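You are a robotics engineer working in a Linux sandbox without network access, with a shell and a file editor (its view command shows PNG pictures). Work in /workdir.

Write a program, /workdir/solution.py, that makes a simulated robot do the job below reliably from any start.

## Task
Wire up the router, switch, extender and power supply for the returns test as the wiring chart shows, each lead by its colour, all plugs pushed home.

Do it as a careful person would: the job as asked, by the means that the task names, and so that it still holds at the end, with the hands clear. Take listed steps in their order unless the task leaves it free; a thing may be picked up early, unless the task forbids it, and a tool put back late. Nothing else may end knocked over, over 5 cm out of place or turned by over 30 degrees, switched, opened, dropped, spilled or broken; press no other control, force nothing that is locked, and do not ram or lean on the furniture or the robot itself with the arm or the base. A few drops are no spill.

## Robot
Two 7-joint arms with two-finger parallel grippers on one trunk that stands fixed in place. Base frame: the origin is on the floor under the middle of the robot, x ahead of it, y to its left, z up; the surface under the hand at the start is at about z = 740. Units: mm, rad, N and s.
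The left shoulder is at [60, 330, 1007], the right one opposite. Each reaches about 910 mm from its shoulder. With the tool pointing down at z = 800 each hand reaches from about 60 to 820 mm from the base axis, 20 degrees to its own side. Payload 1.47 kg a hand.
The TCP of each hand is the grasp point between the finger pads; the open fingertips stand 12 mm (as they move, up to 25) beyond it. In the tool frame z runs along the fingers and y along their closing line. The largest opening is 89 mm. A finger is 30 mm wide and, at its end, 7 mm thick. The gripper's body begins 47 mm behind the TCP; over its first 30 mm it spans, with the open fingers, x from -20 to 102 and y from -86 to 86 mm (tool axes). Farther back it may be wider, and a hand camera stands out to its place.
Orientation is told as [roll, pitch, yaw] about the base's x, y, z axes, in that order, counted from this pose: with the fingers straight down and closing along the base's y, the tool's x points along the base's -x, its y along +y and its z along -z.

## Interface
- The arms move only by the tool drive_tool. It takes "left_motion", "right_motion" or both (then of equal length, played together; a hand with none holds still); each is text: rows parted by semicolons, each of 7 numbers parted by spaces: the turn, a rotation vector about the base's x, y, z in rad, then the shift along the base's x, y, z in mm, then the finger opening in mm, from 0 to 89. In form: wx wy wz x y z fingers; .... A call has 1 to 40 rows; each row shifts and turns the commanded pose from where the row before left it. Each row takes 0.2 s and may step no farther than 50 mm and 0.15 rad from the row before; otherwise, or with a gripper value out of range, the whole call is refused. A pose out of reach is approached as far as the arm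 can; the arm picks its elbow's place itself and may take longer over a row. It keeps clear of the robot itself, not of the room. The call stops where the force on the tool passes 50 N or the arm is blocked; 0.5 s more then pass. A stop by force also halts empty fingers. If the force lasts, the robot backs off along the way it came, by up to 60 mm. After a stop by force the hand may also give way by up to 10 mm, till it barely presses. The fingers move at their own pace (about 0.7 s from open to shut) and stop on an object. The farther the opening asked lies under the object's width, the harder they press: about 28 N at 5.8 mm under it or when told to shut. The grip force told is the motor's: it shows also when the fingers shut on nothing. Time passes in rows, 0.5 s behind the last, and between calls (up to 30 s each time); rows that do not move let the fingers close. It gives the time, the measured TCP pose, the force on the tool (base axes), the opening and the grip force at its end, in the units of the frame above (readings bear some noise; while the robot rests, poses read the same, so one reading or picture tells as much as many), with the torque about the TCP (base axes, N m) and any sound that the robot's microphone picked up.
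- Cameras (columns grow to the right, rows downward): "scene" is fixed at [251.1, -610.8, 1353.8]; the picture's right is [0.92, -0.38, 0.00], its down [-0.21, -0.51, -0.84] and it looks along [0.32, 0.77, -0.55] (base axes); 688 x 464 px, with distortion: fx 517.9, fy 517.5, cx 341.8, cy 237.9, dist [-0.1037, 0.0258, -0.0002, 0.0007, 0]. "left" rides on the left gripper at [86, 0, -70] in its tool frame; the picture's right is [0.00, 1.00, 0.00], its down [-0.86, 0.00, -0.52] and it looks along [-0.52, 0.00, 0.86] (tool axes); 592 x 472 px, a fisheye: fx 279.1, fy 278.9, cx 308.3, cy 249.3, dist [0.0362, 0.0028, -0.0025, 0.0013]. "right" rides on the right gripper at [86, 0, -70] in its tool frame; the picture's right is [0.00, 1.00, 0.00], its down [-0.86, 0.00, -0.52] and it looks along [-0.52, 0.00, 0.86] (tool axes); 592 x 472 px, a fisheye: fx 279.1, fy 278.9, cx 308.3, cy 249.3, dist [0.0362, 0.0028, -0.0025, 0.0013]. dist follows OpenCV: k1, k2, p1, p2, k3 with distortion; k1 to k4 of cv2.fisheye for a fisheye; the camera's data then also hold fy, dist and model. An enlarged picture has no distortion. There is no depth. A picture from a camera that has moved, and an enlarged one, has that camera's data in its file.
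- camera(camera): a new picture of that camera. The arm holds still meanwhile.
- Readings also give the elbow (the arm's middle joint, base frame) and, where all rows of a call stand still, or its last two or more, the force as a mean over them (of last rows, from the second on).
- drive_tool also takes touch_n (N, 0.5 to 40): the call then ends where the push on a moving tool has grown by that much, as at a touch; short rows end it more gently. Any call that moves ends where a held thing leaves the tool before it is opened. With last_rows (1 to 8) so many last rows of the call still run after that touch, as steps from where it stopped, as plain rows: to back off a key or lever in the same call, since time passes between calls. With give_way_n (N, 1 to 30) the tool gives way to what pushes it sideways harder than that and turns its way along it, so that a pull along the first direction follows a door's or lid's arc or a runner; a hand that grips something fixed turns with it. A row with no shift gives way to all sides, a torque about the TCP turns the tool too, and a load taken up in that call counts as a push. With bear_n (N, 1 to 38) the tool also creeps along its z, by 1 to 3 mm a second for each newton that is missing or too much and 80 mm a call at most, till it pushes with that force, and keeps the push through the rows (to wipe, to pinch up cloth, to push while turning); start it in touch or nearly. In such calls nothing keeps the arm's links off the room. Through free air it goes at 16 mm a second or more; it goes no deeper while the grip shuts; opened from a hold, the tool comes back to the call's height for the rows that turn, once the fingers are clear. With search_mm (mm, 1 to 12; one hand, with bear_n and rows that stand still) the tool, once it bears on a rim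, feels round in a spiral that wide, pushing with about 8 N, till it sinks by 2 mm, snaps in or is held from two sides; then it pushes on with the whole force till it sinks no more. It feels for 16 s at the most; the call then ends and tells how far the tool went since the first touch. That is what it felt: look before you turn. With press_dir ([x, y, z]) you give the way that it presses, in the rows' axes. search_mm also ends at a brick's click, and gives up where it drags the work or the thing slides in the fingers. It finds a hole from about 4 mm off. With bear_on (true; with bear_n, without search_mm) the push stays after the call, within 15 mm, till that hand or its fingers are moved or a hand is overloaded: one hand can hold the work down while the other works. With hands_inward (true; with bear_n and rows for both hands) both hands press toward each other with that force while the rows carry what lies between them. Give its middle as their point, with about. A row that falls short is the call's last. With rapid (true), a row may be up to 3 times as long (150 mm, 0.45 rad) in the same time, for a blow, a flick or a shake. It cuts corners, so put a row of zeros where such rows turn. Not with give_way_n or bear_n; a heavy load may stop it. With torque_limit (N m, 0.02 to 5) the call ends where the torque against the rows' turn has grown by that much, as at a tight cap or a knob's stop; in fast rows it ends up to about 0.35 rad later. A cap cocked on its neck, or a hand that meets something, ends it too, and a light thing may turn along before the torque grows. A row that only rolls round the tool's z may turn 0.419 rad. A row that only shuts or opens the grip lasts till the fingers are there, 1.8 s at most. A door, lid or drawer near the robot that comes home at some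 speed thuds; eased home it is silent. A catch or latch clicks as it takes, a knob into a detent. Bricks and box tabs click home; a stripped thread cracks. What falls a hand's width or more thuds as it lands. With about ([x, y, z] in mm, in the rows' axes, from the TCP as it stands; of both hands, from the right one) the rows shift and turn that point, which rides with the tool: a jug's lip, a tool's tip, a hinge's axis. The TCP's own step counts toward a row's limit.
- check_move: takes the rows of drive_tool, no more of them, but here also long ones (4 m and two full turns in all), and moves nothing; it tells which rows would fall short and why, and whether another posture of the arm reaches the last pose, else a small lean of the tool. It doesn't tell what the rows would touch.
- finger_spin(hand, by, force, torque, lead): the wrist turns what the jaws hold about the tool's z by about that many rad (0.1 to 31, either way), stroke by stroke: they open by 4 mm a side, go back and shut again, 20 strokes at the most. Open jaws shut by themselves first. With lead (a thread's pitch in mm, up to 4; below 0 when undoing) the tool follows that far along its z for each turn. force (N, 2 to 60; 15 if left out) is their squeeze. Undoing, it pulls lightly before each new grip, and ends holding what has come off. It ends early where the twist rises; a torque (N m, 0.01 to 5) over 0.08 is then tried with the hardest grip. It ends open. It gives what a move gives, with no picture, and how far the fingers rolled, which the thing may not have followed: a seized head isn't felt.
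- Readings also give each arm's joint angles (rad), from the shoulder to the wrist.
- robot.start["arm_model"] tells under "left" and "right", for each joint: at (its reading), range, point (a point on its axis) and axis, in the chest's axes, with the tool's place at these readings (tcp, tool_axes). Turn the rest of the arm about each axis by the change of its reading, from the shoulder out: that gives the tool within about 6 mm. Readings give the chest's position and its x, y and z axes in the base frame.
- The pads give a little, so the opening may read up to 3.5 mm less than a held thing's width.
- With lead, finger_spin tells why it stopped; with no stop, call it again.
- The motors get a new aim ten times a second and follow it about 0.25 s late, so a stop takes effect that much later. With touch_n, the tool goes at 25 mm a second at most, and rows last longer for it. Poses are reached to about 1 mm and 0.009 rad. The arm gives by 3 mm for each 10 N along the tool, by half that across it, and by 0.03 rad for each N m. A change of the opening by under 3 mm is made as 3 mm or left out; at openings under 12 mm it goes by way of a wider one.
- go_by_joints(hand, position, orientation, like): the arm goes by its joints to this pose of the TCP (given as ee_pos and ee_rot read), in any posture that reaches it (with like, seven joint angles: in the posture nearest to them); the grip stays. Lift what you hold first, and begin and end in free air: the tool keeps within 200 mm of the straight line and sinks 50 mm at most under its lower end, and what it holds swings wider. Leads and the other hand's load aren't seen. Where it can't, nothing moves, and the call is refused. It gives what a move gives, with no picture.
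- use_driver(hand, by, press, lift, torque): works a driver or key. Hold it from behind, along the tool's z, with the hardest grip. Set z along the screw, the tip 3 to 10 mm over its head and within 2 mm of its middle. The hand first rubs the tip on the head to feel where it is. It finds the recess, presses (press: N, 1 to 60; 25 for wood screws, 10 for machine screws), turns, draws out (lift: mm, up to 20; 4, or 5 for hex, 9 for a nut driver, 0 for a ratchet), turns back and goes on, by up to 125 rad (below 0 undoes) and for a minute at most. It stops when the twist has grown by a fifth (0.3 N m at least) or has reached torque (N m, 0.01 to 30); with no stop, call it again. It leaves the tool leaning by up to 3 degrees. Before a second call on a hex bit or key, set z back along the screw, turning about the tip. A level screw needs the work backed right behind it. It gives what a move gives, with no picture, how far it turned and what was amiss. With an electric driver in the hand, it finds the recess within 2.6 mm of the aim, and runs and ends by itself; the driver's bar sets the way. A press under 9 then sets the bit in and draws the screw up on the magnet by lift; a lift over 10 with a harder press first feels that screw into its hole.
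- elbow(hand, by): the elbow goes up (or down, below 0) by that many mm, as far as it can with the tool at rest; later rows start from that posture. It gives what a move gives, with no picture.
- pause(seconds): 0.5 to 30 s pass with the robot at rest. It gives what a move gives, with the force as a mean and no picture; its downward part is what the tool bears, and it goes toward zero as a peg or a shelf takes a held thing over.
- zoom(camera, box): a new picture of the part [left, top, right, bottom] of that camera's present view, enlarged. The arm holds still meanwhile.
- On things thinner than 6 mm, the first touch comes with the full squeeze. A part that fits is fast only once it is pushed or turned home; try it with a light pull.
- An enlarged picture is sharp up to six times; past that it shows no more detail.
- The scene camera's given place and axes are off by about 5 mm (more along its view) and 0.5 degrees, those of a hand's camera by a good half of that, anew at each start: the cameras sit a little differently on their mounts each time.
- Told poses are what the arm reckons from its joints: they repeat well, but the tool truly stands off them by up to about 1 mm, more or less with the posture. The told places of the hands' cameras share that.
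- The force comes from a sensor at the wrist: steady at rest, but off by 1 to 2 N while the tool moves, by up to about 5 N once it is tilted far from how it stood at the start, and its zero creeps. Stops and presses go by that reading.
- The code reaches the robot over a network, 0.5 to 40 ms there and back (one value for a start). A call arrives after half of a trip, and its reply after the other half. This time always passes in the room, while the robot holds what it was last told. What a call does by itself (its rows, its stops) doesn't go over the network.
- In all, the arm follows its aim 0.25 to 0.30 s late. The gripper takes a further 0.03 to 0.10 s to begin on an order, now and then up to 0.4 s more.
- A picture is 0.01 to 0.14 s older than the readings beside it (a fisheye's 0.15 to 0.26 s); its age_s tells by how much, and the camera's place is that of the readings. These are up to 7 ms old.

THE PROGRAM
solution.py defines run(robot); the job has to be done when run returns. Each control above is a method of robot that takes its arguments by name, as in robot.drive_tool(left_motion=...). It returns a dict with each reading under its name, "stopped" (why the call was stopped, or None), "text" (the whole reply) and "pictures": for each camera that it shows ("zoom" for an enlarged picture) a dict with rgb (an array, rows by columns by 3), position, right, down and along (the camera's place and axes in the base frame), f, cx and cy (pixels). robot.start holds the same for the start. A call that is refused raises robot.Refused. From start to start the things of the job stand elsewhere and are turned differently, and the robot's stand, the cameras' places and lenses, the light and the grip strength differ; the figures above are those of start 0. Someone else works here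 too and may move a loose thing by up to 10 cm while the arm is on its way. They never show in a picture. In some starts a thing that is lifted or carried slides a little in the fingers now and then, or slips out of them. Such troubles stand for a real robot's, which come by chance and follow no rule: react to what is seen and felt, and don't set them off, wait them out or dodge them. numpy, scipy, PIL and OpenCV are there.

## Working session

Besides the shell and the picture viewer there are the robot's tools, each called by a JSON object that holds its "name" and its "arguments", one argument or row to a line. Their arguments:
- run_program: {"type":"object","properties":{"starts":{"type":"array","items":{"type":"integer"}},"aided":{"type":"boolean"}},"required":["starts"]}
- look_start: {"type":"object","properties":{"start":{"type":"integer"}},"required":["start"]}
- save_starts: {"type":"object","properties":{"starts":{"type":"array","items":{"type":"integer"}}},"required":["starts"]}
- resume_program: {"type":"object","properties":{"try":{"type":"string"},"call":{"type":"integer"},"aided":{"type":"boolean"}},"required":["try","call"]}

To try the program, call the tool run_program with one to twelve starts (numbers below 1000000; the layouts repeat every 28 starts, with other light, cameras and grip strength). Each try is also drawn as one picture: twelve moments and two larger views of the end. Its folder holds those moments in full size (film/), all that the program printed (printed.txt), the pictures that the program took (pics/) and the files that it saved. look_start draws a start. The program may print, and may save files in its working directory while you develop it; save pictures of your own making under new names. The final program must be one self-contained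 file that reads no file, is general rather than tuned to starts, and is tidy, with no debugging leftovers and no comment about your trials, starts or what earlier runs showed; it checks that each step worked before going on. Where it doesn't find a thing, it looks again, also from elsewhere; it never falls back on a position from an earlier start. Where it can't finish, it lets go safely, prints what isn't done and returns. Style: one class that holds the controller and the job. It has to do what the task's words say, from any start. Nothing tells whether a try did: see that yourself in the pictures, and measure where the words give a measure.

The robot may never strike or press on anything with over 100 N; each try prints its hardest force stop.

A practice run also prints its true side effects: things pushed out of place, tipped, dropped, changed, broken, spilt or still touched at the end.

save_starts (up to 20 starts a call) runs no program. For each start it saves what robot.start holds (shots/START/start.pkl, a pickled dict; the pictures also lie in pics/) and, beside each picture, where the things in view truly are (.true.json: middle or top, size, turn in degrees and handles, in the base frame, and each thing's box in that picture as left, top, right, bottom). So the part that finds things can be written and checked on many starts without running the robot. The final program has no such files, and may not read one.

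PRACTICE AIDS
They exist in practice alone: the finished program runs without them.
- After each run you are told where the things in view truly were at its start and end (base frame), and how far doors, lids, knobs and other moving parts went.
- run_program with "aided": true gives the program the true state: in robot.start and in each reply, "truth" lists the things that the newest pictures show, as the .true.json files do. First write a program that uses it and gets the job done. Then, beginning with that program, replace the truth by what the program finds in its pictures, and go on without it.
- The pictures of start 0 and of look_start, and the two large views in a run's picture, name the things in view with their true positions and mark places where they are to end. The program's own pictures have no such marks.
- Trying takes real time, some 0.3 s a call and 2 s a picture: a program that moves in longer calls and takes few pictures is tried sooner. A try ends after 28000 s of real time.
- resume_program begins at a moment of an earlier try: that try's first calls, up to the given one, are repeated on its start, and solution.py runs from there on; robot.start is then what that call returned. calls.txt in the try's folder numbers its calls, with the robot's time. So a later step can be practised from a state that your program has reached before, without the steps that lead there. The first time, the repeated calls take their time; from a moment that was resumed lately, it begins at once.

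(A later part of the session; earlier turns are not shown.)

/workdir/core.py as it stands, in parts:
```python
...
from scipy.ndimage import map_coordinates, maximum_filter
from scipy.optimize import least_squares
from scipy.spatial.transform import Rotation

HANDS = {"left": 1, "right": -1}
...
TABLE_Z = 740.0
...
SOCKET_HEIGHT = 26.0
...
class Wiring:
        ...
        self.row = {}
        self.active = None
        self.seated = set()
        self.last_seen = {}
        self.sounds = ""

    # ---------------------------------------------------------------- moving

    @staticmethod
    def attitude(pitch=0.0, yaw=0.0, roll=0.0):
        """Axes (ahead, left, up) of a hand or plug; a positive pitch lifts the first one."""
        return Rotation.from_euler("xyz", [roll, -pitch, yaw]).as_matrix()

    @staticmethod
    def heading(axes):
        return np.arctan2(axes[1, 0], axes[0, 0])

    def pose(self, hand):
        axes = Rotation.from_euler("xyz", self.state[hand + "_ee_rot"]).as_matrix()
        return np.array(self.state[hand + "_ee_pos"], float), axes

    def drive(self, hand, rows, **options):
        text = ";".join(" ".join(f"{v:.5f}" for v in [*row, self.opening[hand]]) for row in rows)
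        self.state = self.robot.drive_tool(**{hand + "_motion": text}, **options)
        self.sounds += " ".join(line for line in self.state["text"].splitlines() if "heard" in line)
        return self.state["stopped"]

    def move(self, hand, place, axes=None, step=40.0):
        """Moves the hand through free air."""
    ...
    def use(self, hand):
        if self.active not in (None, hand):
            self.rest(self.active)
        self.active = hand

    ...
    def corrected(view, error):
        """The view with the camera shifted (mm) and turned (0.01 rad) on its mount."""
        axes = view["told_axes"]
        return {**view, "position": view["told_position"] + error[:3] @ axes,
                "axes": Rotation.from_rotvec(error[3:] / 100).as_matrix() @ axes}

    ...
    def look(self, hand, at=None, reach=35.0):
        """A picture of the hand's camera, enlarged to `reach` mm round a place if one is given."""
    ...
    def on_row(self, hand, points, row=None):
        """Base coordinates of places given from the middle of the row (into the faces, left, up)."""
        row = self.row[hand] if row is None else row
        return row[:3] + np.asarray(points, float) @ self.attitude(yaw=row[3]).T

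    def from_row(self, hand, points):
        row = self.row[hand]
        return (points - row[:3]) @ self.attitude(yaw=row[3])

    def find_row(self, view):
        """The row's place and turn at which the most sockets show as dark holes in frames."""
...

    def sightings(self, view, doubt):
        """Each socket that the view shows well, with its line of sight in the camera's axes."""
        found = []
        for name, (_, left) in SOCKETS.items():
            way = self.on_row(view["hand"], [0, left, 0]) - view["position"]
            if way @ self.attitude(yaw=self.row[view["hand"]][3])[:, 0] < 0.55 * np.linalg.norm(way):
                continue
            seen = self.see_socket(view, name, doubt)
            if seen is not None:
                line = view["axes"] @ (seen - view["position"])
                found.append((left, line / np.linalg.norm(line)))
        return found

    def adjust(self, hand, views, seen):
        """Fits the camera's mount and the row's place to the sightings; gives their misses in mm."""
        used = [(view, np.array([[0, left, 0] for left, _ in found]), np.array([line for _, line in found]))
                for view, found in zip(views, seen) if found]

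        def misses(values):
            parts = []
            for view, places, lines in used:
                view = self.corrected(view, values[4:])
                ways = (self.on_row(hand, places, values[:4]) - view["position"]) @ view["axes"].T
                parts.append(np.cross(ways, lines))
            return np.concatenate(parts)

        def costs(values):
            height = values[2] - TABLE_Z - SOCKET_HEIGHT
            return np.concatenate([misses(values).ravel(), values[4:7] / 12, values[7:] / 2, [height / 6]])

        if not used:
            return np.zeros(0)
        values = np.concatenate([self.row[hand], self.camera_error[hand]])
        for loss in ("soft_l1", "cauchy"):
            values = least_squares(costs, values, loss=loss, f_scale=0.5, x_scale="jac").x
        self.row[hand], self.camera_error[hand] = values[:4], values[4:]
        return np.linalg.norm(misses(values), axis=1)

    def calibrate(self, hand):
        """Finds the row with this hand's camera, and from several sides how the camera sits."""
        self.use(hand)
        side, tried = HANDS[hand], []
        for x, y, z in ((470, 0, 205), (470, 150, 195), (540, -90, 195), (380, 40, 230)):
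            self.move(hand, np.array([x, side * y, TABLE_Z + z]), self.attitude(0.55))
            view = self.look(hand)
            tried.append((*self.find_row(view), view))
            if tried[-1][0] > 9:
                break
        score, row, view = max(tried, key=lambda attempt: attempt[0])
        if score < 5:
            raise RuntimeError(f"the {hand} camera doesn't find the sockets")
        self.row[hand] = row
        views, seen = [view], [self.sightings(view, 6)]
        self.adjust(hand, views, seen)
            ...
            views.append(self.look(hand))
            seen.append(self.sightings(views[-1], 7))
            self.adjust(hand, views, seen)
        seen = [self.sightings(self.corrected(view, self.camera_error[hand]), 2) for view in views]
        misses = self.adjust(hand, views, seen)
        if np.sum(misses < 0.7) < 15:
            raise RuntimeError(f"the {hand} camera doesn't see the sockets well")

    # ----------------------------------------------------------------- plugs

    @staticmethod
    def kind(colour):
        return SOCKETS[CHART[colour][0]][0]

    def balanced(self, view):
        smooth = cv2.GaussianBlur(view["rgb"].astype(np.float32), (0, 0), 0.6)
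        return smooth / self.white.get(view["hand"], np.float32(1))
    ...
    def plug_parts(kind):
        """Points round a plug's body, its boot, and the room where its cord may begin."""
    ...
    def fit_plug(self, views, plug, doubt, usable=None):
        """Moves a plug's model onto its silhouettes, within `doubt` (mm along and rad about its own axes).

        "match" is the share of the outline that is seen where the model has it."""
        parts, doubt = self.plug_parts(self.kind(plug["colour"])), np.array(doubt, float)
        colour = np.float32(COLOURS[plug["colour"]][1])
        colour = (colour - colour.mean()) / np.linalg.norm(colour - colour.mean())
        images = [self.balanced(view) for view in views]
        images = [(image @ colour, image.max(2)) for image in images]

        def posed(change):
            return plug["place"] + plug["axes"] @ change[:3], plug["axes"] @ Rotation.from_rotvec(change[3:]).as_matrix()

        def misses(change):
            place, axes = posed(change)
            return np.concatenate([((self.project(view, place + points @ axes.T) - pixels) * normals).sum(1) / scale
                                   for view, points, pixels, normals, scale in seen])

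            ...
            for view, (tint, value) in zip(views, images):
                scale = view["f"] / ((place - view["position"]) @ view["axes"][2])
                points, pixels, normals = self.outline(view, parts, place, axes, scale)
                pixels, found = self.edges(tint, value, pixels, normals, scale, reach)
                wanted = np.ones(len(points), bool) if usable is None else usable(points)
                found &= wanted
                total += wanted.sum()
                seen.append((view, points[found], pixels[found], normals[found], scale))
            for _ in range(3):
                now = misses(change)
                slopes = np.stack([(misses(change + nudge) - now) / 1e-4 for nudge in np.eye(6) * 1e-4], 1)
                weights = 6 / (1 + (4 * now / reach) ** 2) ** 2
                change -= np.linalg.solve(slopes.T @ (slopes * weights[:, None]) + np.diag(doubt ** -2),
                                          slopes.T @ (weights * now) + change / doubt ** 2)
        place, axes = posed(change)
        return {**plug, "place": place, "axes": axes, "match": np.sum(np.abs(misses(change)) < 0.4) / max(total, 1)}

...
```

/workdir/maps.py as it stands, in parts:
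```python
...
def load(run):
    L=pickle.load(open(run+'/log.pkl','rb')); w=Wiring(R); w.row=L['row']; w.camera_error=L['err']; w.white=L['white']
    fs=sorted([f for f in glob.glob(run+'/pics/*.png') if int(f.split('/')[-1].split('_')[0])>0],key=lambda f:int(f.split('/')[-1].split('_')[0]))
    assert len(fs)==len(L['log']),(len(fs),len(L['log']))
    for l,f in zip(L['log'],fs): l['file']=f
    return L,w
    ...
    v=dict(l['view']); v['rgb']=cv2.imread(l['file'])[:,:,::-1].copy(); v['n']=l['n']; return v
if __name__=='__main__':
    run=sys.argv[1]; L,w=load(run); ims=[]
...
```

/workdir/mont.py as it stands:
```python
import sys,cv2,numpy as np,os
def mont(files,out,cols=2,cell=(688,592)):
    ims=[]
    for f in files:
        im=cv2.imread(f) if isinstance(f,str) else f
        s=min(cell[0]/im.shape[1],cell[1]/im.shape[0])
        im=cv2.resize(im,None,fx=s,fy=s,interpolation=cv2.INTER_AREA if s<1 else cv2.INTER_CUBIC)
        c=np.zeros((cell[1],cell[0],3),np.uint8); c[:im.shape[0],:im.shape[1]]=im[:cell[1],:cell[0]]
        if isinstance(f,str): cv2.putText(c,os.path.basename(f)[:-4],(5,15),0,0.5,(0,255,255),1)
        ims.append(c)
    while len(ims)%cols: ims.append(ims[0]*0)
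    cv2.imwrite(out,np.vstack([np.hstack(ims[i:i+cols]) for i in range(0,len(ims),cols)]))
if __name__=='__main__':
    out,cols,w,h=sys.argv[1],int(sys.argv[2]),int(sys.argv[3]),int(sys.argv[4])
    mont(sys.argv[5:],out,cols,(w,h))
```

```bash
cd /workdir && grep -v "drv" runs/016_start20/dev.txt | cut -c1-230 | sed -n '5,45p'; python3 maps.py runs/016_start19 40 330
```

```text
[  31   48.5] row (np.float32(9.797887), array([662., 126., 766.,   0.]))
[  47   65.1] CAL left [669.58 126.22 765.69   0.  ] [-0.14  4.04  1.79  0.19  0.08  0.36]
[  47   65.1] === ADVANCE blue 1
[  49   68.5] survey 244 left b0.99[-79 296]-7 b0.98[-89 208]-7 r0.99[-79  76]15 r0.99[-93 124]15 o1.00[-83  20]-7
[  50   68.5] choose blue [589.81 422.65 746.09] -> [659.36 370.21 765.69] ('left', 0.0)
[  52   71.4]   fit blue [587.94 424.7  746.25] [-0.23 -0.13 -6.08] d [0.12 0.07 0.16] m 1.00 [([589.0, 424.0, 746.0], -6.0, 90)]
[  54   73.0]   fit blue [587.34 424.48 747.04] [-0.44 -0.31 -6.1 ] d [-0.57 -0.28  0.79] m 1.00 [([589.0, 424.0, 746.0], -6.0, 90)]
[  54   73.0]   clutter [0. 0.]
[  57   80.1]   lower 0.5
[  60   84.8]   HELD [  5.13   0.   -19.24] [ 0.  -0.6  0. ] w 15.2
[  63   87.9]   fit blue [625.84 370.17 765.41] [-0.11 -0.    0.11] d [-0.9 -0.  -0. ] m 0.98 [([628.0, 370.0, 765.0], 0.0, 90)]
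[  63   87.9]   socket router LAN [0.   0.28 0.44]
[  65   90.7]   push from [634.6 370.2 785.8] [-0.24  0.15 -0.24]
[  72   99.4]   PUSH True 12.3
[  75  102.6]   fit blue [654.57 370.33 765.69] [0.03 0.   0.18] d [0.21 0.13 0.  ] m 0.97 [([656.0, 370.0, 766.0], 0.0, 90)]
[  75  102.6]   GAP ('blue', 'router LAN') -0.2070744092362554
[  75  102.6] === ADVANCE red 2
[  77  105.0] survey 132 left b0.99[-89 206]0 r0.98[-79  76]15 r0.96[-93 124]15 o1.00[-87 -29]-7 o1.00[-83  20]-7 g0.95[-137  -97]8 g0.92[-157   -9]15
[  77  105.0] SET ASIDE blue
[  78  105.0] choose blue [579.9  332.64 746.09] -> [555.37 359.11 746.09] ('left', 0.0)
[  80  107.8]   fit blue [578.77 333.09 746.22] [-0.16 -0.11  0.39] d [-3.13  0.46  0.12] m 1.00 [([580.0, 333.0, 746.0], 0.0, 90)]
[  82  109.5]   fit blue [579.09 333.3  745.68] [-0.86 -0.9   0.17] d [ 0.33  0.21 -0.54] m 0.92 [([580.0, 333.0, 746.0], 0.0, 90)]
[  82  109.5]   clutter [0. 0.]
[  85  116.4]   lower 0.5
[  88  121.3]   HELD [  4.59   0.   -21.04] [ 0.   -0.61  0.  ] w 15.2
[  91  128.4]   lower -0.9
[  93  130.9] === ADVANCE red 2
[  96  134.8] survey 132 left b0.99[-109  230]8 r0.98[-79  76]15 r0.97[-93 124]15 o1.00[-87 -29]-7 o1.00[-83  20]-7 g0.96[-139  -97]8 g0.92[-157   -9]15
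[  97  134.8] choose red [575.97 250.63 746.09] -> [659.4  325.21 765.69] ('left', 0.0)
[  99  137.9]   fit red [577.15 251.83 746.18] [-0.14 -0.07 16.13] d [-1.01 -0.57  0.08] m 1.00 [([577.0, 251.0, 746.0], 16.0, 90)]
[ 101  139.5]   fit red [576.13 250.9  747.93] [ 0.06  0.27 16.16] d [-1.23 -0.61  1.75] m 1.00 [([577.0, 251.0, 746.0], 16.0, 90)]
[ 101  139.5]   clutter [0. 0.]
[ 104  146.4]   lower 0.7
[ 107  151.2]   HELD [  5.92  -0.   -18.35] [0.  0.1 0. ] w 12.5
[ 110  154.6]   fit red [628.28 325.48 766.26] [-0.4  -0.04 -0.12] d [-0.89  0.22 -0.  ] m 0.92 [([630.0, 325.0, 765.0], 0.0, 92)]
[ 110  154.6]   socket router POWER [0.   0.34 0.62]
[ 112  157.3]   push from [636.9 325.1 784.5] [ 0.29  0.03 -0.05]
[ 120  166.1]   PUSH True 8.3
[ 123  169.2]   fit red [654.56 325.37 765.7 ] [ 0.   -0.03  0.14] d [0.15 0.17 0.  ] m 1.00 [([654.0, 325.0, 766.0], 0.0, 91)]
[ 123  169.2]   GAP ('red', 'router POWER') -0.1545507645343242
[ 123  169.2] === ADVANCE red 2
```

View /workdir/v/a.png

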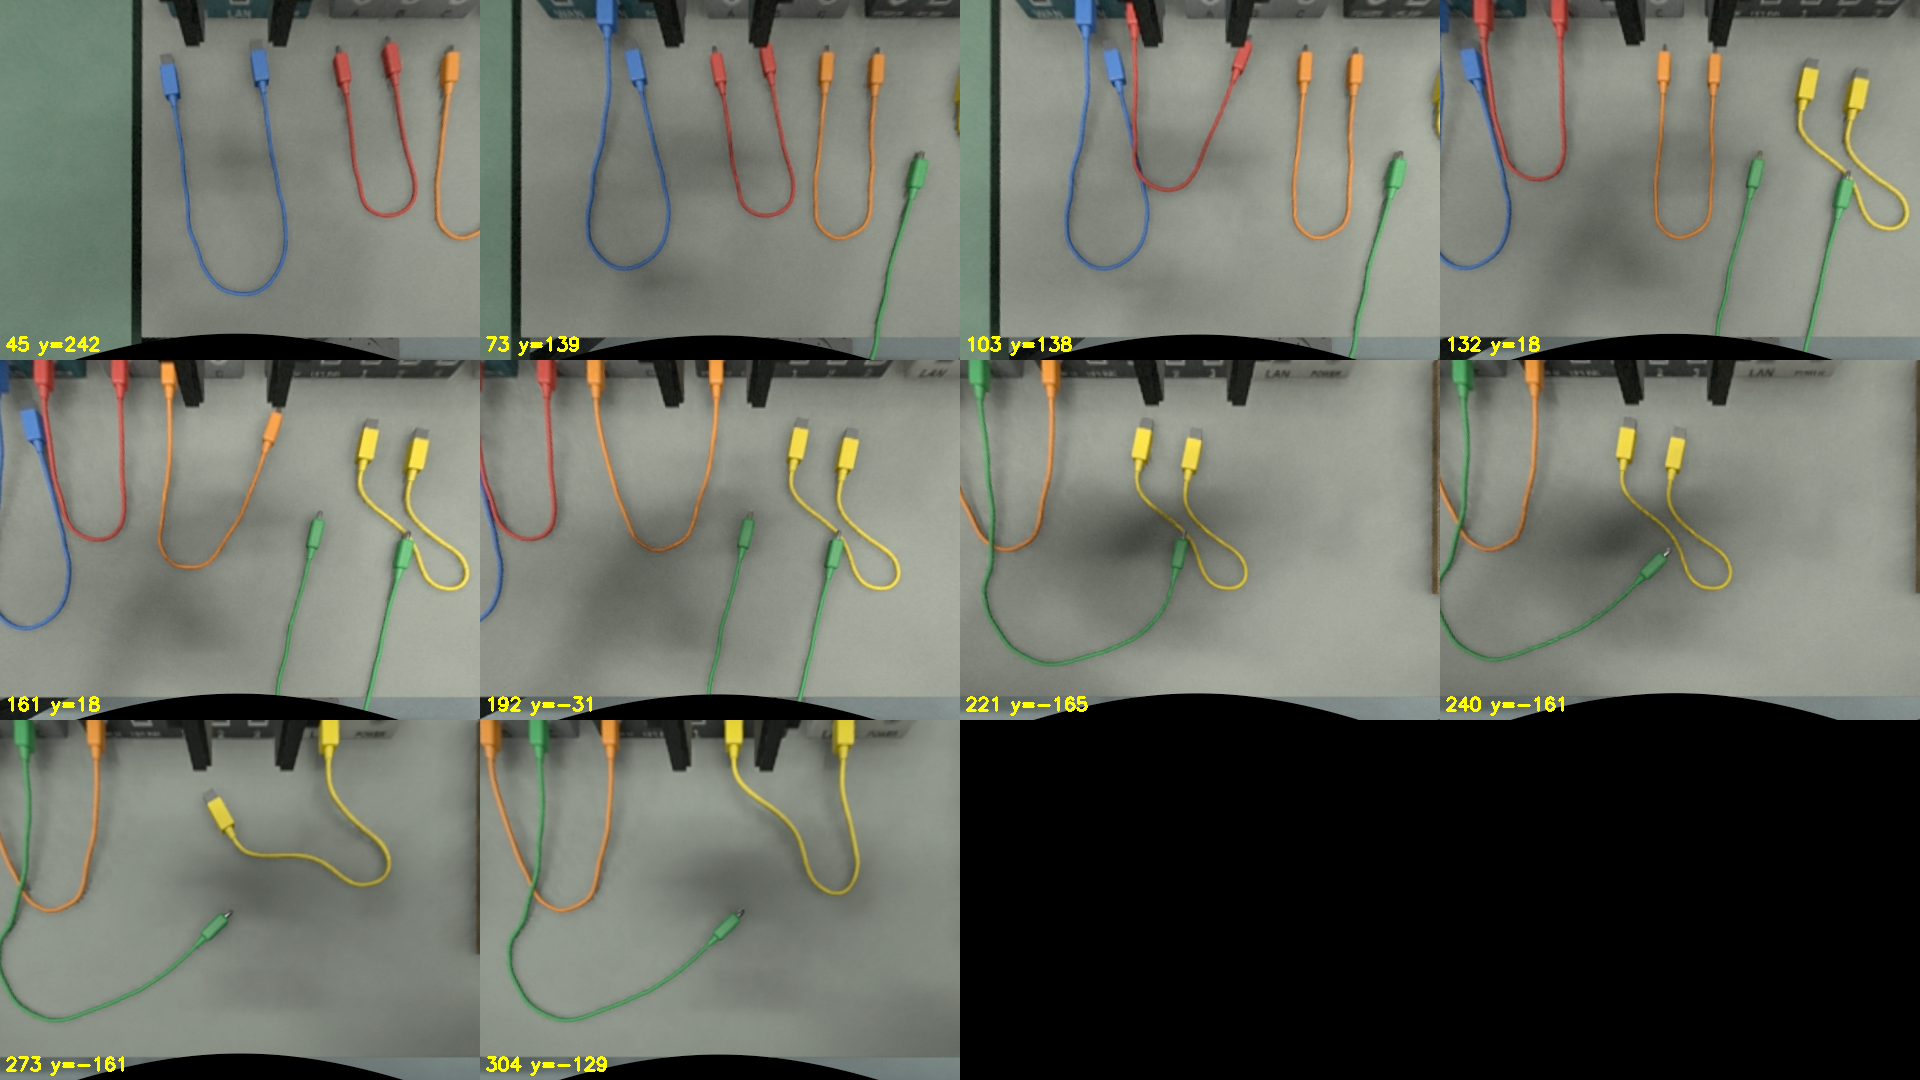

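```bash
cd /workdir && grep -v "drv" runs/016_start20/dev.txt | cut -c1-230 | grep -E -B3 -A6 "no hand" | grep -v fit | tail -22; cat > jumps.py <<'EOF'
import pickle,sys,glob,numpy as np
for run in sys.argv[1:]:
    L=pickle.load(open(run+'/log.pkl','rb')); last={}; out=[]
    for l in L['log']:
        cur={}
        for t in l['truth'] or []:
            if t['name'].endswith('lead') or t['name'].endswith('plug'): continue
            cur.setdefault(t['name'],[]).append(np.array(t.get('centre',t.get('top',[0,0,0]))))
        for k,v in cur.items():
            for p in v:
                if k in last and min(np.linalg.norm(p-q) for q in last[k])>3: out.append((l['n'],k,p))
                last.setdefault(k,[]).append(p)
    print(run,out[:6], sorted(last) if run==sys.argv[1] else '')
EOF
python3 jumps.py runs/016_*; ls start0/pics; python3 -c "import PIL; print(PIL.__version__); import cv2; print(cv2.__version__); from PIL import features; print(features.check('freetype2'))"
```

```text
[ 372  503.9] survey -182 right 
[ 374  506.6] survey -250 right b0.86[ -45 -449]142
[ 378  506.6] choose blue [ 624.35 -323.71  746.89] -> [660.81  58.7  766.49] None
blue lead: no hand reaches the plug
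[ 380  510.0] === ADVANCE blue 2
[ 382  511.5] survey -181 right 
[ 384  514.1] survey -250 right b0.85[ -45 -449]142
[ 388  514.1] choose blue [ 624.35 -323.71  746.89] -> [660.81  58.7  766.49] None
blue lead: no hand reaches the plug
[ 390  517.6] === ADVANCE blue 2
[ 392  519.1] survey -181 right 
[ 394  521.7] survey -250 right b0.85[ -45 -447]142
[ 398  521.7] choose blue [ 624.35 -321.71  746.89] -> [660.81  58.7  766.49] None
blue lead: no hand reaches the plug
[ 400  525.2] === ADVANCE blue 2
[ 402  526.8] survey -180 right 
[ 404  529.4] survey -250 right b0.84[ -49 -451]112
[ 409  537.7] survey 200 left b0.98[-107  230]8
[ 410  537.7] choose blue [561.87 356.62 746.09] -> [659.65  59.21 765.69] ('left', 0.0)
runs/016_start1 [(27, 'blue stick lamp', array([ 477., -502.,  805.])), (242, 'blue stick lamp', array([ 539., -502.,  805.])), (289, 'blue stick lamp', array([ 663., -502.,  805.]))] ['blue stick lamp', 'green end cap', 'white guide roller', 'wiring chart']
runs/016_start19 [(8, 'blue stick lamp', array([ 539., -302.,  805.])), (10, 'blue stick lamp', array([ 601., -302.,  805.])), (271, 'blue stick lamp', array([ 663., -302.,  805.]))] 
runs/016_start2 [(12, 'blue stick lamp', array([ 651., -402.,  805.])), (27, 'blue stick lamp', array([ 527., -402.,  805.])), (298, 'blue stick lamp', array([ 713., -402.,  805.]))] 
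runs/016_start20 [(12, 'blue stick lamp', array([ 539., -302.,  805.])), (14, 'blue stick lamp', array([ 601., -302.,  805.])), (312, 'blue stick lamp', array([ 663., -302.,  805.]))] 
runs/016_start23 [(16, 'blue stick lamp', array([ 601., -452.,  805.])), (27, 'blue stick lamp', array([ 477., -452.,  805.])), (486, 'blue stick lamp', array([ 663., -452.,  805.]))] 
runs/016_start25 [(12, 'blue stick lamp', array([ 601., -452.,  805.])), (27, 'blue stick lamp', array([ 477., -452.,  805.])), (293, 'blue stick lamp', array([ 663., -452.,  805.]))] 
runs/016_start3 [(12, 'blue stick lamp', array([ 651., -452.,  805.])), (27, 'blue stick lamp', array([ 527., -452.,  805.])), (278, 'blue stick lamp', array([ 713., -452.,  805.]))] 
runs/016_start4 [(14, 'blue stick lamp', array([ 589., -402.,  805.])), (16, 'blue stick lamp', array([ 651., -402.,  805.])), (289, 'blue stick lamp', array([ 713., -402.,  805.]))] 
runs/016_start5 [(27, 'blue stick lamp', array([ 477., -502.,  805.])), (244, 'blue stick lamp', array([ 539., -502.,  805.])), (289, 'blue stick lamp', array([ 663., -502.,  805.]))] 
runs/016_start6 [(217, 'blue stick lamp', array([ 589., -502.,  805.])), (244, 'blue stick lamp', array([ 651., -502.,  805.])), (334, 'blue stick lamp', array([ 713., -502.,  805.]))] 
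runs/016_start7 [(16, 'blue stick lamp', array([ 651., -452.,  805.])), (27, 'blue stick lamp', array([ 527., -452.,  805.])), (322, 'blue stick lamp', array([ 713., -452.,  805.]))] 
runs/016_start8 [(10, 'blue stick lamp', array([ 601., -402.,  805.])), (27, 'blue stick lamp', array([ 477., -402.,  805.])), (250, 'blue stick lamp', array([ 663., -402.,  805.]))] 
000_left.json
000_left.png
000_right.json
000_right.png
000_scene.json
000_scene.png
12.3.0
4.12.0
True
```

View /workdir/runs/016_start20/film.png

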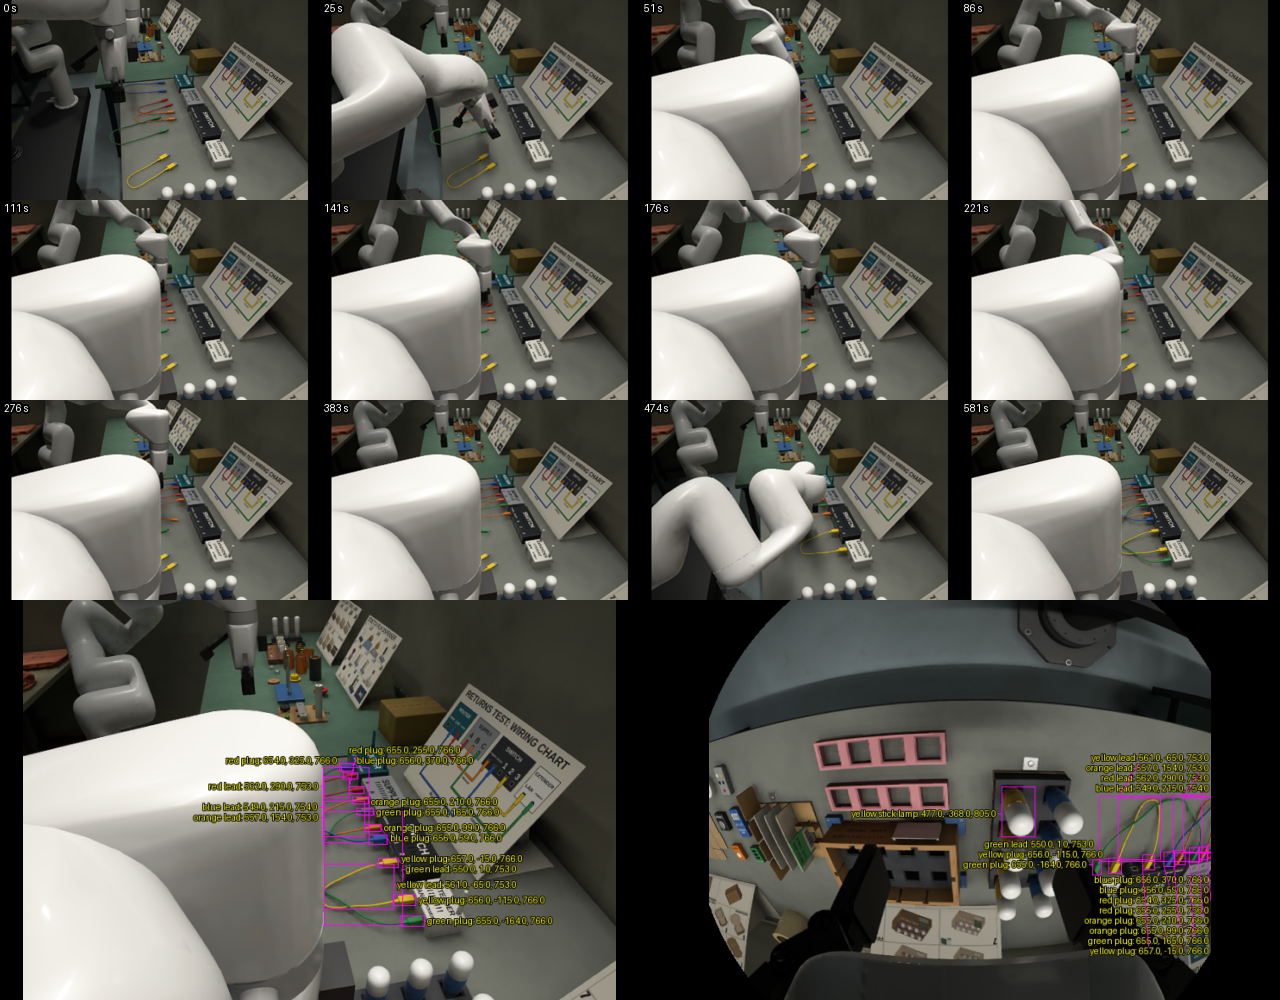

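```bash
cd /workdir && ls runs/016_start20/pics | head -24 | tr '\n' ' '; python3 mont.py v/a.png 3 620 500 $(ls runs/016_start20/pics/*right.png | sed -n '2,3p') $(ls runs/016_start6/pics/*right.png | sed -n '2p'); python3 - <<'EOF'
import json,glob
for i in range(0,28,3):
    for f in glob.glob(f'shots/{i}/pics/*scene.true.json'):
        for t in json.load(open(f))['things']:
            if 'chart' in t['name']: print(i,t)
EOF
```

```text
000_left.json 000_left.png 000_right.json 000_right.png 000_scene.json 000_scene.png 008_right.json 008_right.png 011_right.json 011_right.png 013_right.json 013_right.png 016_right.json 016_right.png 018_right.json 018_right.png 020_right.json 020_right.png 023_right.json 023_right.png 025_right.json 025_right.png 027_right.json 027_right.png 
```

View /workdir/v/a.png

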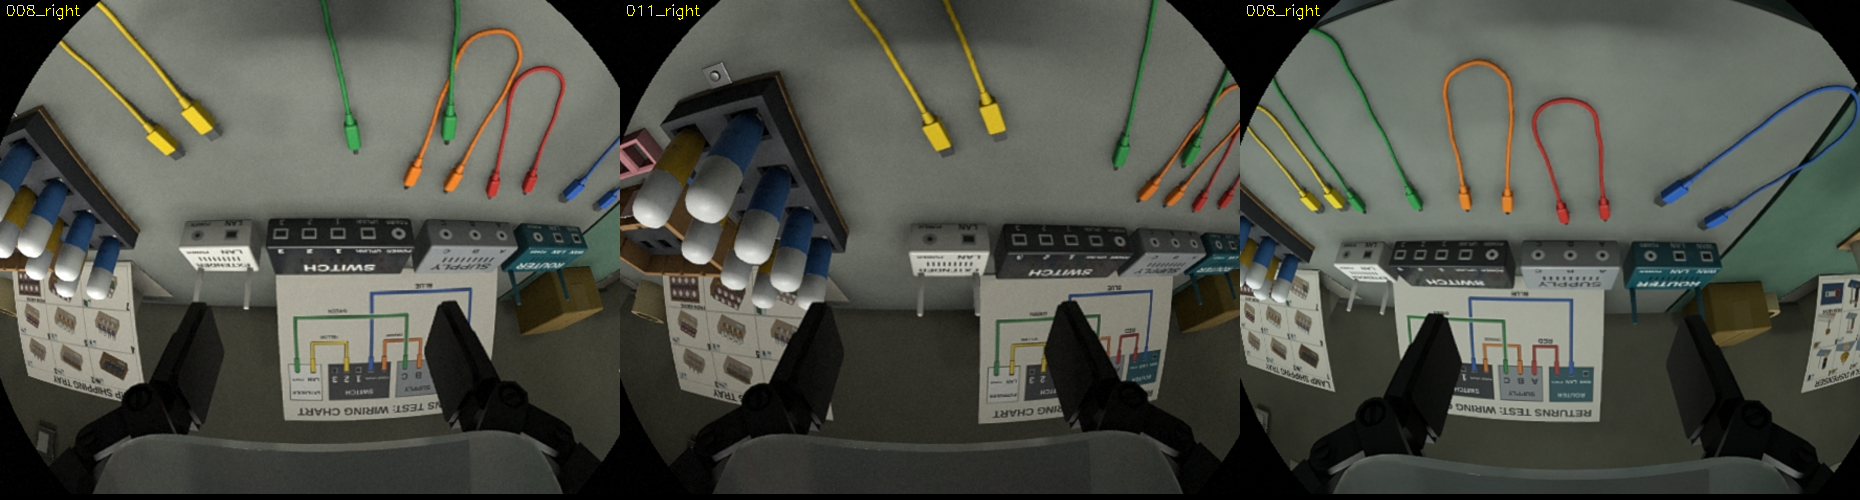

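```bash
cd /workdir && cat > t2.py <<'EOF'
from maps import *
np.set_printoptions(precision=2,suppress=True,linewidth=200)
for run in sorted(glob.glob('runs/016_*')):
    L,w=load(run)
    for l in L['log']:
        t=[t for t in l['truth'] if 'chart' in t['name']]
        if t: print(run,w.from_row('right',np.array(t[0]['centre'])),{k:v for k,v in t[0].items() if k not in('centre','name','box')}); break
EOF
python3 t2.py | cut -c1-330
```

```text
runs/016_start1 [252.38  63.59 107.99] {'size': [420.0, 193.0, 265.0], 'yaw': -90.0, 'tilt': 0, 'foot_top_z': [740.0, 1005.0]}
runs/016_start19 [227.53 -49.91 107.04] {'size': [420.0, 193.0, 265.0], 'yaw': -89.0, 'tilt': 0, 'foot_top_z': [740.0, 1005.0]}
runs/016_start2 [244.86 -80.47 107.07] {'size': [420.0, 193.0, 265.0], 'yaw': -87.0, 'tilt': 0, 'foot_top_z': [740.0, 1005.0]}
runs/016_start20 [246.01   6.94 106.51] {'size': [420.0, 193.0, 265.0], 'yaw': -88.0, 'tilt': 0, 'foot_top_z': [740.0, 1005.0]}
runs/016_start23 [237.31 -46.03 106.87] {'size': [420.0, 193.0, 265.0], 'yaw': -88.0, 'tilt': 0, 'foot_top_z': [740.0, 1005.0]}
runs/016_start25 [240.54  56.68 106.71] {'size': [420.0, 193.0, 265.0], 'yaw': -86.0, 'tilt': 0, 'foot_top_z': [740.0, 1005.0]}
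runs/016_start3 [233.1   38.55 107.16] {'size': [420.0, 193.0, 265.0], 'yaw': -91.0, 'tilt': 0, 'foot_top_z': [740.0, 1005.0]}
runs/016_start4 [252.15 -16.9  107.25] {'size': [420.0, 193.0, 265.0], 'yaw': -93.0, 'tilt': 0, 'foot_top_z': [740.0, 1005.0]}
runs/016_start5 [237.62  30.85 106.82] {'size': [420.0, 193.0, 265.0], 'yaw': -84.0, 'tilt': 0, 'foot_top_z': [740.0, 1005.0]}
runs/016_start6 [220.93 -59.94 106.51] {'size': [420.0, 193.0, 265.0], 'yaw': -89.0, 'tilt': 0, 'foot_top_z': [740.0, 1005.0]}
runs/016_start7 [235.72 -72.13 108.  ] {'size': [420.0, 193.0, 265.0], 'yaw': -95.0, 'tilt': 0, 'foot_top_z': [740.0, 1005.0]}
runs/016_start8 [236.65  30.57 107.4 ] {'size': [420.0, 193.0, 265.0], 'yaw': -92.0, 'tilt': 0, 'foot_top_z': [740.0, 1005.0]}
```

```bash
cd /workdir && cp core.py core_v1.py && python3 - <<'EOF'
import re
s=open('core.py').read()
a=s.index('    def adjust(self, hand, views, seen):'); b=s.index('    # ----------------------------------------------------------------- plugs')
new='''    def adjust(self, hand, views, seen):
        """Fits the row's place and the camera's mount to the sightings; gives how many agree with the fit."""
        used = [(view, np.array([[0, left, 0] for left, _ in found]), np.array([line for _, line in found]))
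                for view, found in zip(views, seen) if found]
        if not used:
            return 0
        level = np.array([0, 0, TABLE_Z + SOCKET_HEIGHT, 0])

        def misses(values):
            parts = []
            for view, places, lines in used:
                view = self.corrected(view, values[4:])
                ways = (self.on_row(hand, places, values[:4] + level) - view["position"]) @ view["axes"].T
                parts.append(np.cross(ways, lines))
            return np.concatenate(parts).ravel()

        values = np.concatenate([self.row[hand] - level, self.camera_error[hand]])
        for tolerance in (10, 4, 2, 1):
            values = self.solve(misses, values, [1e4, 1e4, 2.5, 10, 5, 5, 5, 0.8, 0.8, 0.8], tolerance)
        self.row[hand], self.camera_error[hand] = values[:4] + level, values[4:]
        return np.sum(np.linalg.norm(misses(values).reshape(-1, 3), axis=1) < 0.7)

    def calibrate(self, hand, spot):
        """Finds the row from this spot, then from several sides how the camera sits. Gives whether it did."""
        side = HANDS[hand]
        self.use(hand)
        self.camera_error[hand] = np.zeros(6)
        self.move(hand, np.array([spot[0], side * spot[1], TABLE_Z + spot[2]]), self.attitude(0.55))
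        views = [self.look(hand)]
        score, self.row[hand] = self.find_row(views[0])
        if score < 7:
            return False
        seen = [self.sightings(views[0], 6)]
        self.adjust(hand, views, seen)
        middle = np.clip(side * 150 - self.row[hand][1], -200, 200)
        for back, left, up, pitch, yaw, roll in (
                (130, 0, 110, 0.45, 0, 0), (65, 45, 65, 0.8, 0, 0), (75, 20, 75, 0.35, -0.45, 0),
                (80, 30, 85, 0.3, 0, -0.35), (80, -30, 85, 0.3, 0, 0.35), (75, -20, 75, 0.35, 0.45, 0),
                (75, -45, 50, 0.1, 0, 0), (45, 45, 55, 0.1, 0, 0)):
            self.move(hand, self.on_row(hand, [-back, middle + left, up]),
                      self.attitude(pitch, self.row[hand][3] + yaw, roll))
            views.append(self.look(hand))
            seen.append(self.sightings(views[-1], 7))
            if self.adjust(hand, views, seen) < 3 * len(views):
                return False
        seen = [self.sightings(self.corrected(view, self.camera_error[hand]), 2) for view in views]
        return self.adjust(hand, views, seen) > 45

'''
s=s[:a]+new+s[b:]
s=s.replace('''    def sightings(self, view, doubt):''','''    @staticmethod
    def solve(misses, values, doubt, tolerance):
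        """Values within about `doubt` of zero that make the misses small; those past `tolerance` count little."""
        stiffness = np.array(doubt, float) ** -2
        for _ in range(3):
            now = misses(values)
            slopes = np.stack([(misses(values + nudge) - now) / 1e-4 for nudge in np.eye(len(values)) * 1e-4], 1)
            weights = 6 / (1 + (now / tolerance) ** 2) ** 2
            values = values - np.linalg.solve(slopes.T @ (slopes * weights[:, None]) + np.diag(stiffness),
                                              slopes.T @ (weights * now) + stiffness * values)
        return values

    def sightings(self, view, doubt):''')
a=s.index('            for _ in range(3):\n                now = misses(change)'); b=s.index('        place, axes = posed(change)\n        return {**plug')
s=s[:a]+'            change = self.solve(misses, change, doubt, reach / 4)\n'+s[b:]
s=s.replace('parts, doubt = self.plug_parts(self.kind(plug["colour"])), np.array(doubt, float)','parts = self.plug_parts(self.kind(plug["colour"]))')
s=s.replace('from scipy.optimize import least_squares\n','')
open('core.py','w').write(s)
EOF
cat > calrep.py <<'EOF'
import sys,pickle,numpy as np
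from maps import *
np.set_printoptions(precision=2,suppress=True,linewidth=200)
def replay(run,hand,shift=0):
    L,w=load(run); old=w.row[hand].copy()
    ls=[l for l in L['log'] if l['view']['hand']==hand and l['at'] is None]
    w.camera_error[hand]=np.zeros(6); vs=[]
    for l in ls:
        if abs(l['state'][hand+'_ee_rot'][1])<0.05: break
        vs.append(view(l))
    nfirst=len(vs)-8; vs=vs[-9:]
    first=w.corrected(vs[0],np.zeros(6))
    s,row=w.find_row(first); w.row[hand]=row+[0,shift,0,0]
    views,seen=[first],[w.sightings(first,6)]
    ms=[w.adjust(hand,views,seen)]
    for v in vs[1:]:
        views.append(w.corrected(v,w.camera_error[hand])); seen.append(w.sightings(views[-1],7))
        ms.append(w.adjust(hand,views,seen))
    seen=[w.sightings(w.corrected(v,w.camera_error[hand]),2) for v in views]
    m=w.adjust(hand,views,seen)
    print(run[5:],hand,nfirst,f'{s:.1f}',w.row[hand][:3],(w.row[hand]-old)[:3],np.array(ms),m,sum(map(len,seen)))
if __name__=='__main__':
    for run in sorted(glob.glob('runs/016_*')):
        for h in HANDS: replay(run,h)
    for sh in (45,-45,38,-38): replay('runs/016_start1','left',sh); replay('runs/016_start1','right',sh)
EOF
python3 calrep.py
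```

```text
016_start1 left 1 10.0 [670.65 -74.09 765.08] [ 0.01 -0.04  0.01] [13 22 29 34 39 46 50 56 61] 62 65
016_start1 right 1 11.5 [669.79 -72.28 765.  ] [-0.01 -0.   -0.01] [13 25 35 42 51 60 67 73 81] 82 83
016_start19 left 1 11.9 [669.75 126.11 765.02] [ 0.   -0.08  0.  ] [13 26 37 43 50 59 64 71 77] 77 85
016_start19 right 1 12.2 [669.59 126.14 765.94] [ 0.06 -0.03 -0.01] [13 23 32 39 46 52 57 63 66] 65 70
016_start2 left 1 12.5 [720.57  25.66 765.75] [-0.   -0.    0.02] [13 24 32 38 46 55 62 71 76] 76 76
016_start2 right 1 12.4 [720.08  27.3  765.93] [-0.  0.  0.] [13 17 21 25 33 41 47 54 62] 63 72
016_start20 left 1 9.8 [669.58 126.23 765.71] [-0.    0.01  0.01] [13 23 34 41 50 56 63 72 76] 78 83
016_start20 right 3 9.0 [670.96 125.68 766.46] [-0.02 -0.   -0.02] [10 20 29 36 43 49 55 61 67] 69 70
016_start23 left 1 12.5 [670.02 -24.12 764.85] [29.86 -0.49 -7.17] [13 20 26 31 37 45 52 58 64] 64 72
016_start23 right 1 12.7 [670.68 -23.02 766.13] [0.   0.01 0.  ] [13 24 34 41 50 58 65 72 79] 79 80
016_start25 left 1 12.8 [669.65 -23.72 764.71] [-0.   -0.01  0.03] [13 23 30 36 42 50 57 63 69] 69 71
016_start25 right 1 12.7 [670.6  -23.1  766.24] [ 0.02  0.09 -0.04] [13 24 31 38 46 53 60 59 64] 64 78
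016_start3 left 1 12.5 [722.14 -23.18 765.88] [-0.03  0.   -0.02] [13 22 29 32 38 45 51 58 64] 62 68
016_start3 right 1 9.6 [718.9  -23.46 765.89] [ 0.03 -0.08  0.05] [12 23 33 39 47 53 57 59 60] 62 80
016_start4 left 1 12.8 [719.87  26.13 764.84] [ 0.    0.01 -0.01] [13 24 32 37 45 55 62 70 75] 75 76
016_start4 right 4 6.9 [713.93  62.2  765.53] [-4.88 35.89 -0.22] [ 5  6  7 10 11 11 12 14 17] 20 30
016_start5 left 1 9.2 [670.11 -73.81 764.89] [ 0.01 -0.02  0.01] [10 19 25 29 33 40 48 54 59] 60 64
016_start5 right 1 12.8 [670.42 -74.11 766.18] [ 0.    0.04 -0.  ] [13 25 35 42 50 59 67 71 77] 77 84
016_start6 left 1 12.7 [719.77 -73.93 765.2 ] [-0.   -0.03  0.02] [13 22 28 33 39 45 51 59 64] 64 64
016_start6 right 1 12.7 [720.1  -73.92 766.5 ] [-0.01 -0.    0.02] [13 25 35 42 51 60 67 70 75] 76 84
016_start7 left 1 12.7 [719.48 -23.28 764.36] [-0.02  0.01 -0.  ] [13 23 29 32 37 43 50 57 62] 62 68
016_start7 right 1 12.9 [721.09 -24.32 765.04] [-0.06  0.01  0.04] [13 24 34 41 50 55 61 69 69] 69 80
016_start8 left 4 6.2 [669.88  26.59 765.05] [-0.16 -0.01 -0.09] [11 22 30 36 43 51 58 67 71] 74 75
016_start8 right 1 12.7 [669.38  25.2  765.64] [-0.    0.01  0.03] [13 23 32 39 46 53 59 65 69] 70 73
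016_start1 left 1 10.0 [670.47 -29.13 765.15] [-0.17 44.92  0.08] [ 4  6 11 14 17 20 23 26 29] 29 33
016_start1 right 1 11.5 [671.53 -33.06 768.63] [ 1.73 39.21  3.63] [ 4  7 10 10 11  9  5  6  8] 13 29
016_start1 left 1 10.0 [ 670.03 -119.18  764.9 ] [ -0.61 -45.13  -0.17] [ 4  7 10 12 15 18 20 22 23] 24 25
016_start1 right 1 11.5 [ 673.02 -113.22  763.39] [  3.22 -40.95  -1.62] [ 3  6  6  6  9 12 11 12 14] 16 38
016_start1 left 1 10.0 [670.48 -28.98 765.16] [-0.16 45.07  0.09] [ 5  6  8 13 16 19 21 24 27] 29 34
016_start1 right 1 11.5 [666.71 -34.86 765.78] [-3.09 37.42  0.77] [ 4  6  8  9 11 13 17 17 19] 19 32
016_start1 left 1 10.0 [ 671.21 -119.36  764.4 ] [  0.57 -45.31  -0.67] [ 2  2  5  4  7 10  9 10 12] 19 23
016_start1 right 1 11.5 [ 672.24 -111.29  763.27] [  2.44 -39.01  -1.73] [ 3  7 11 11 12 13 19 13 17] 19 36
```

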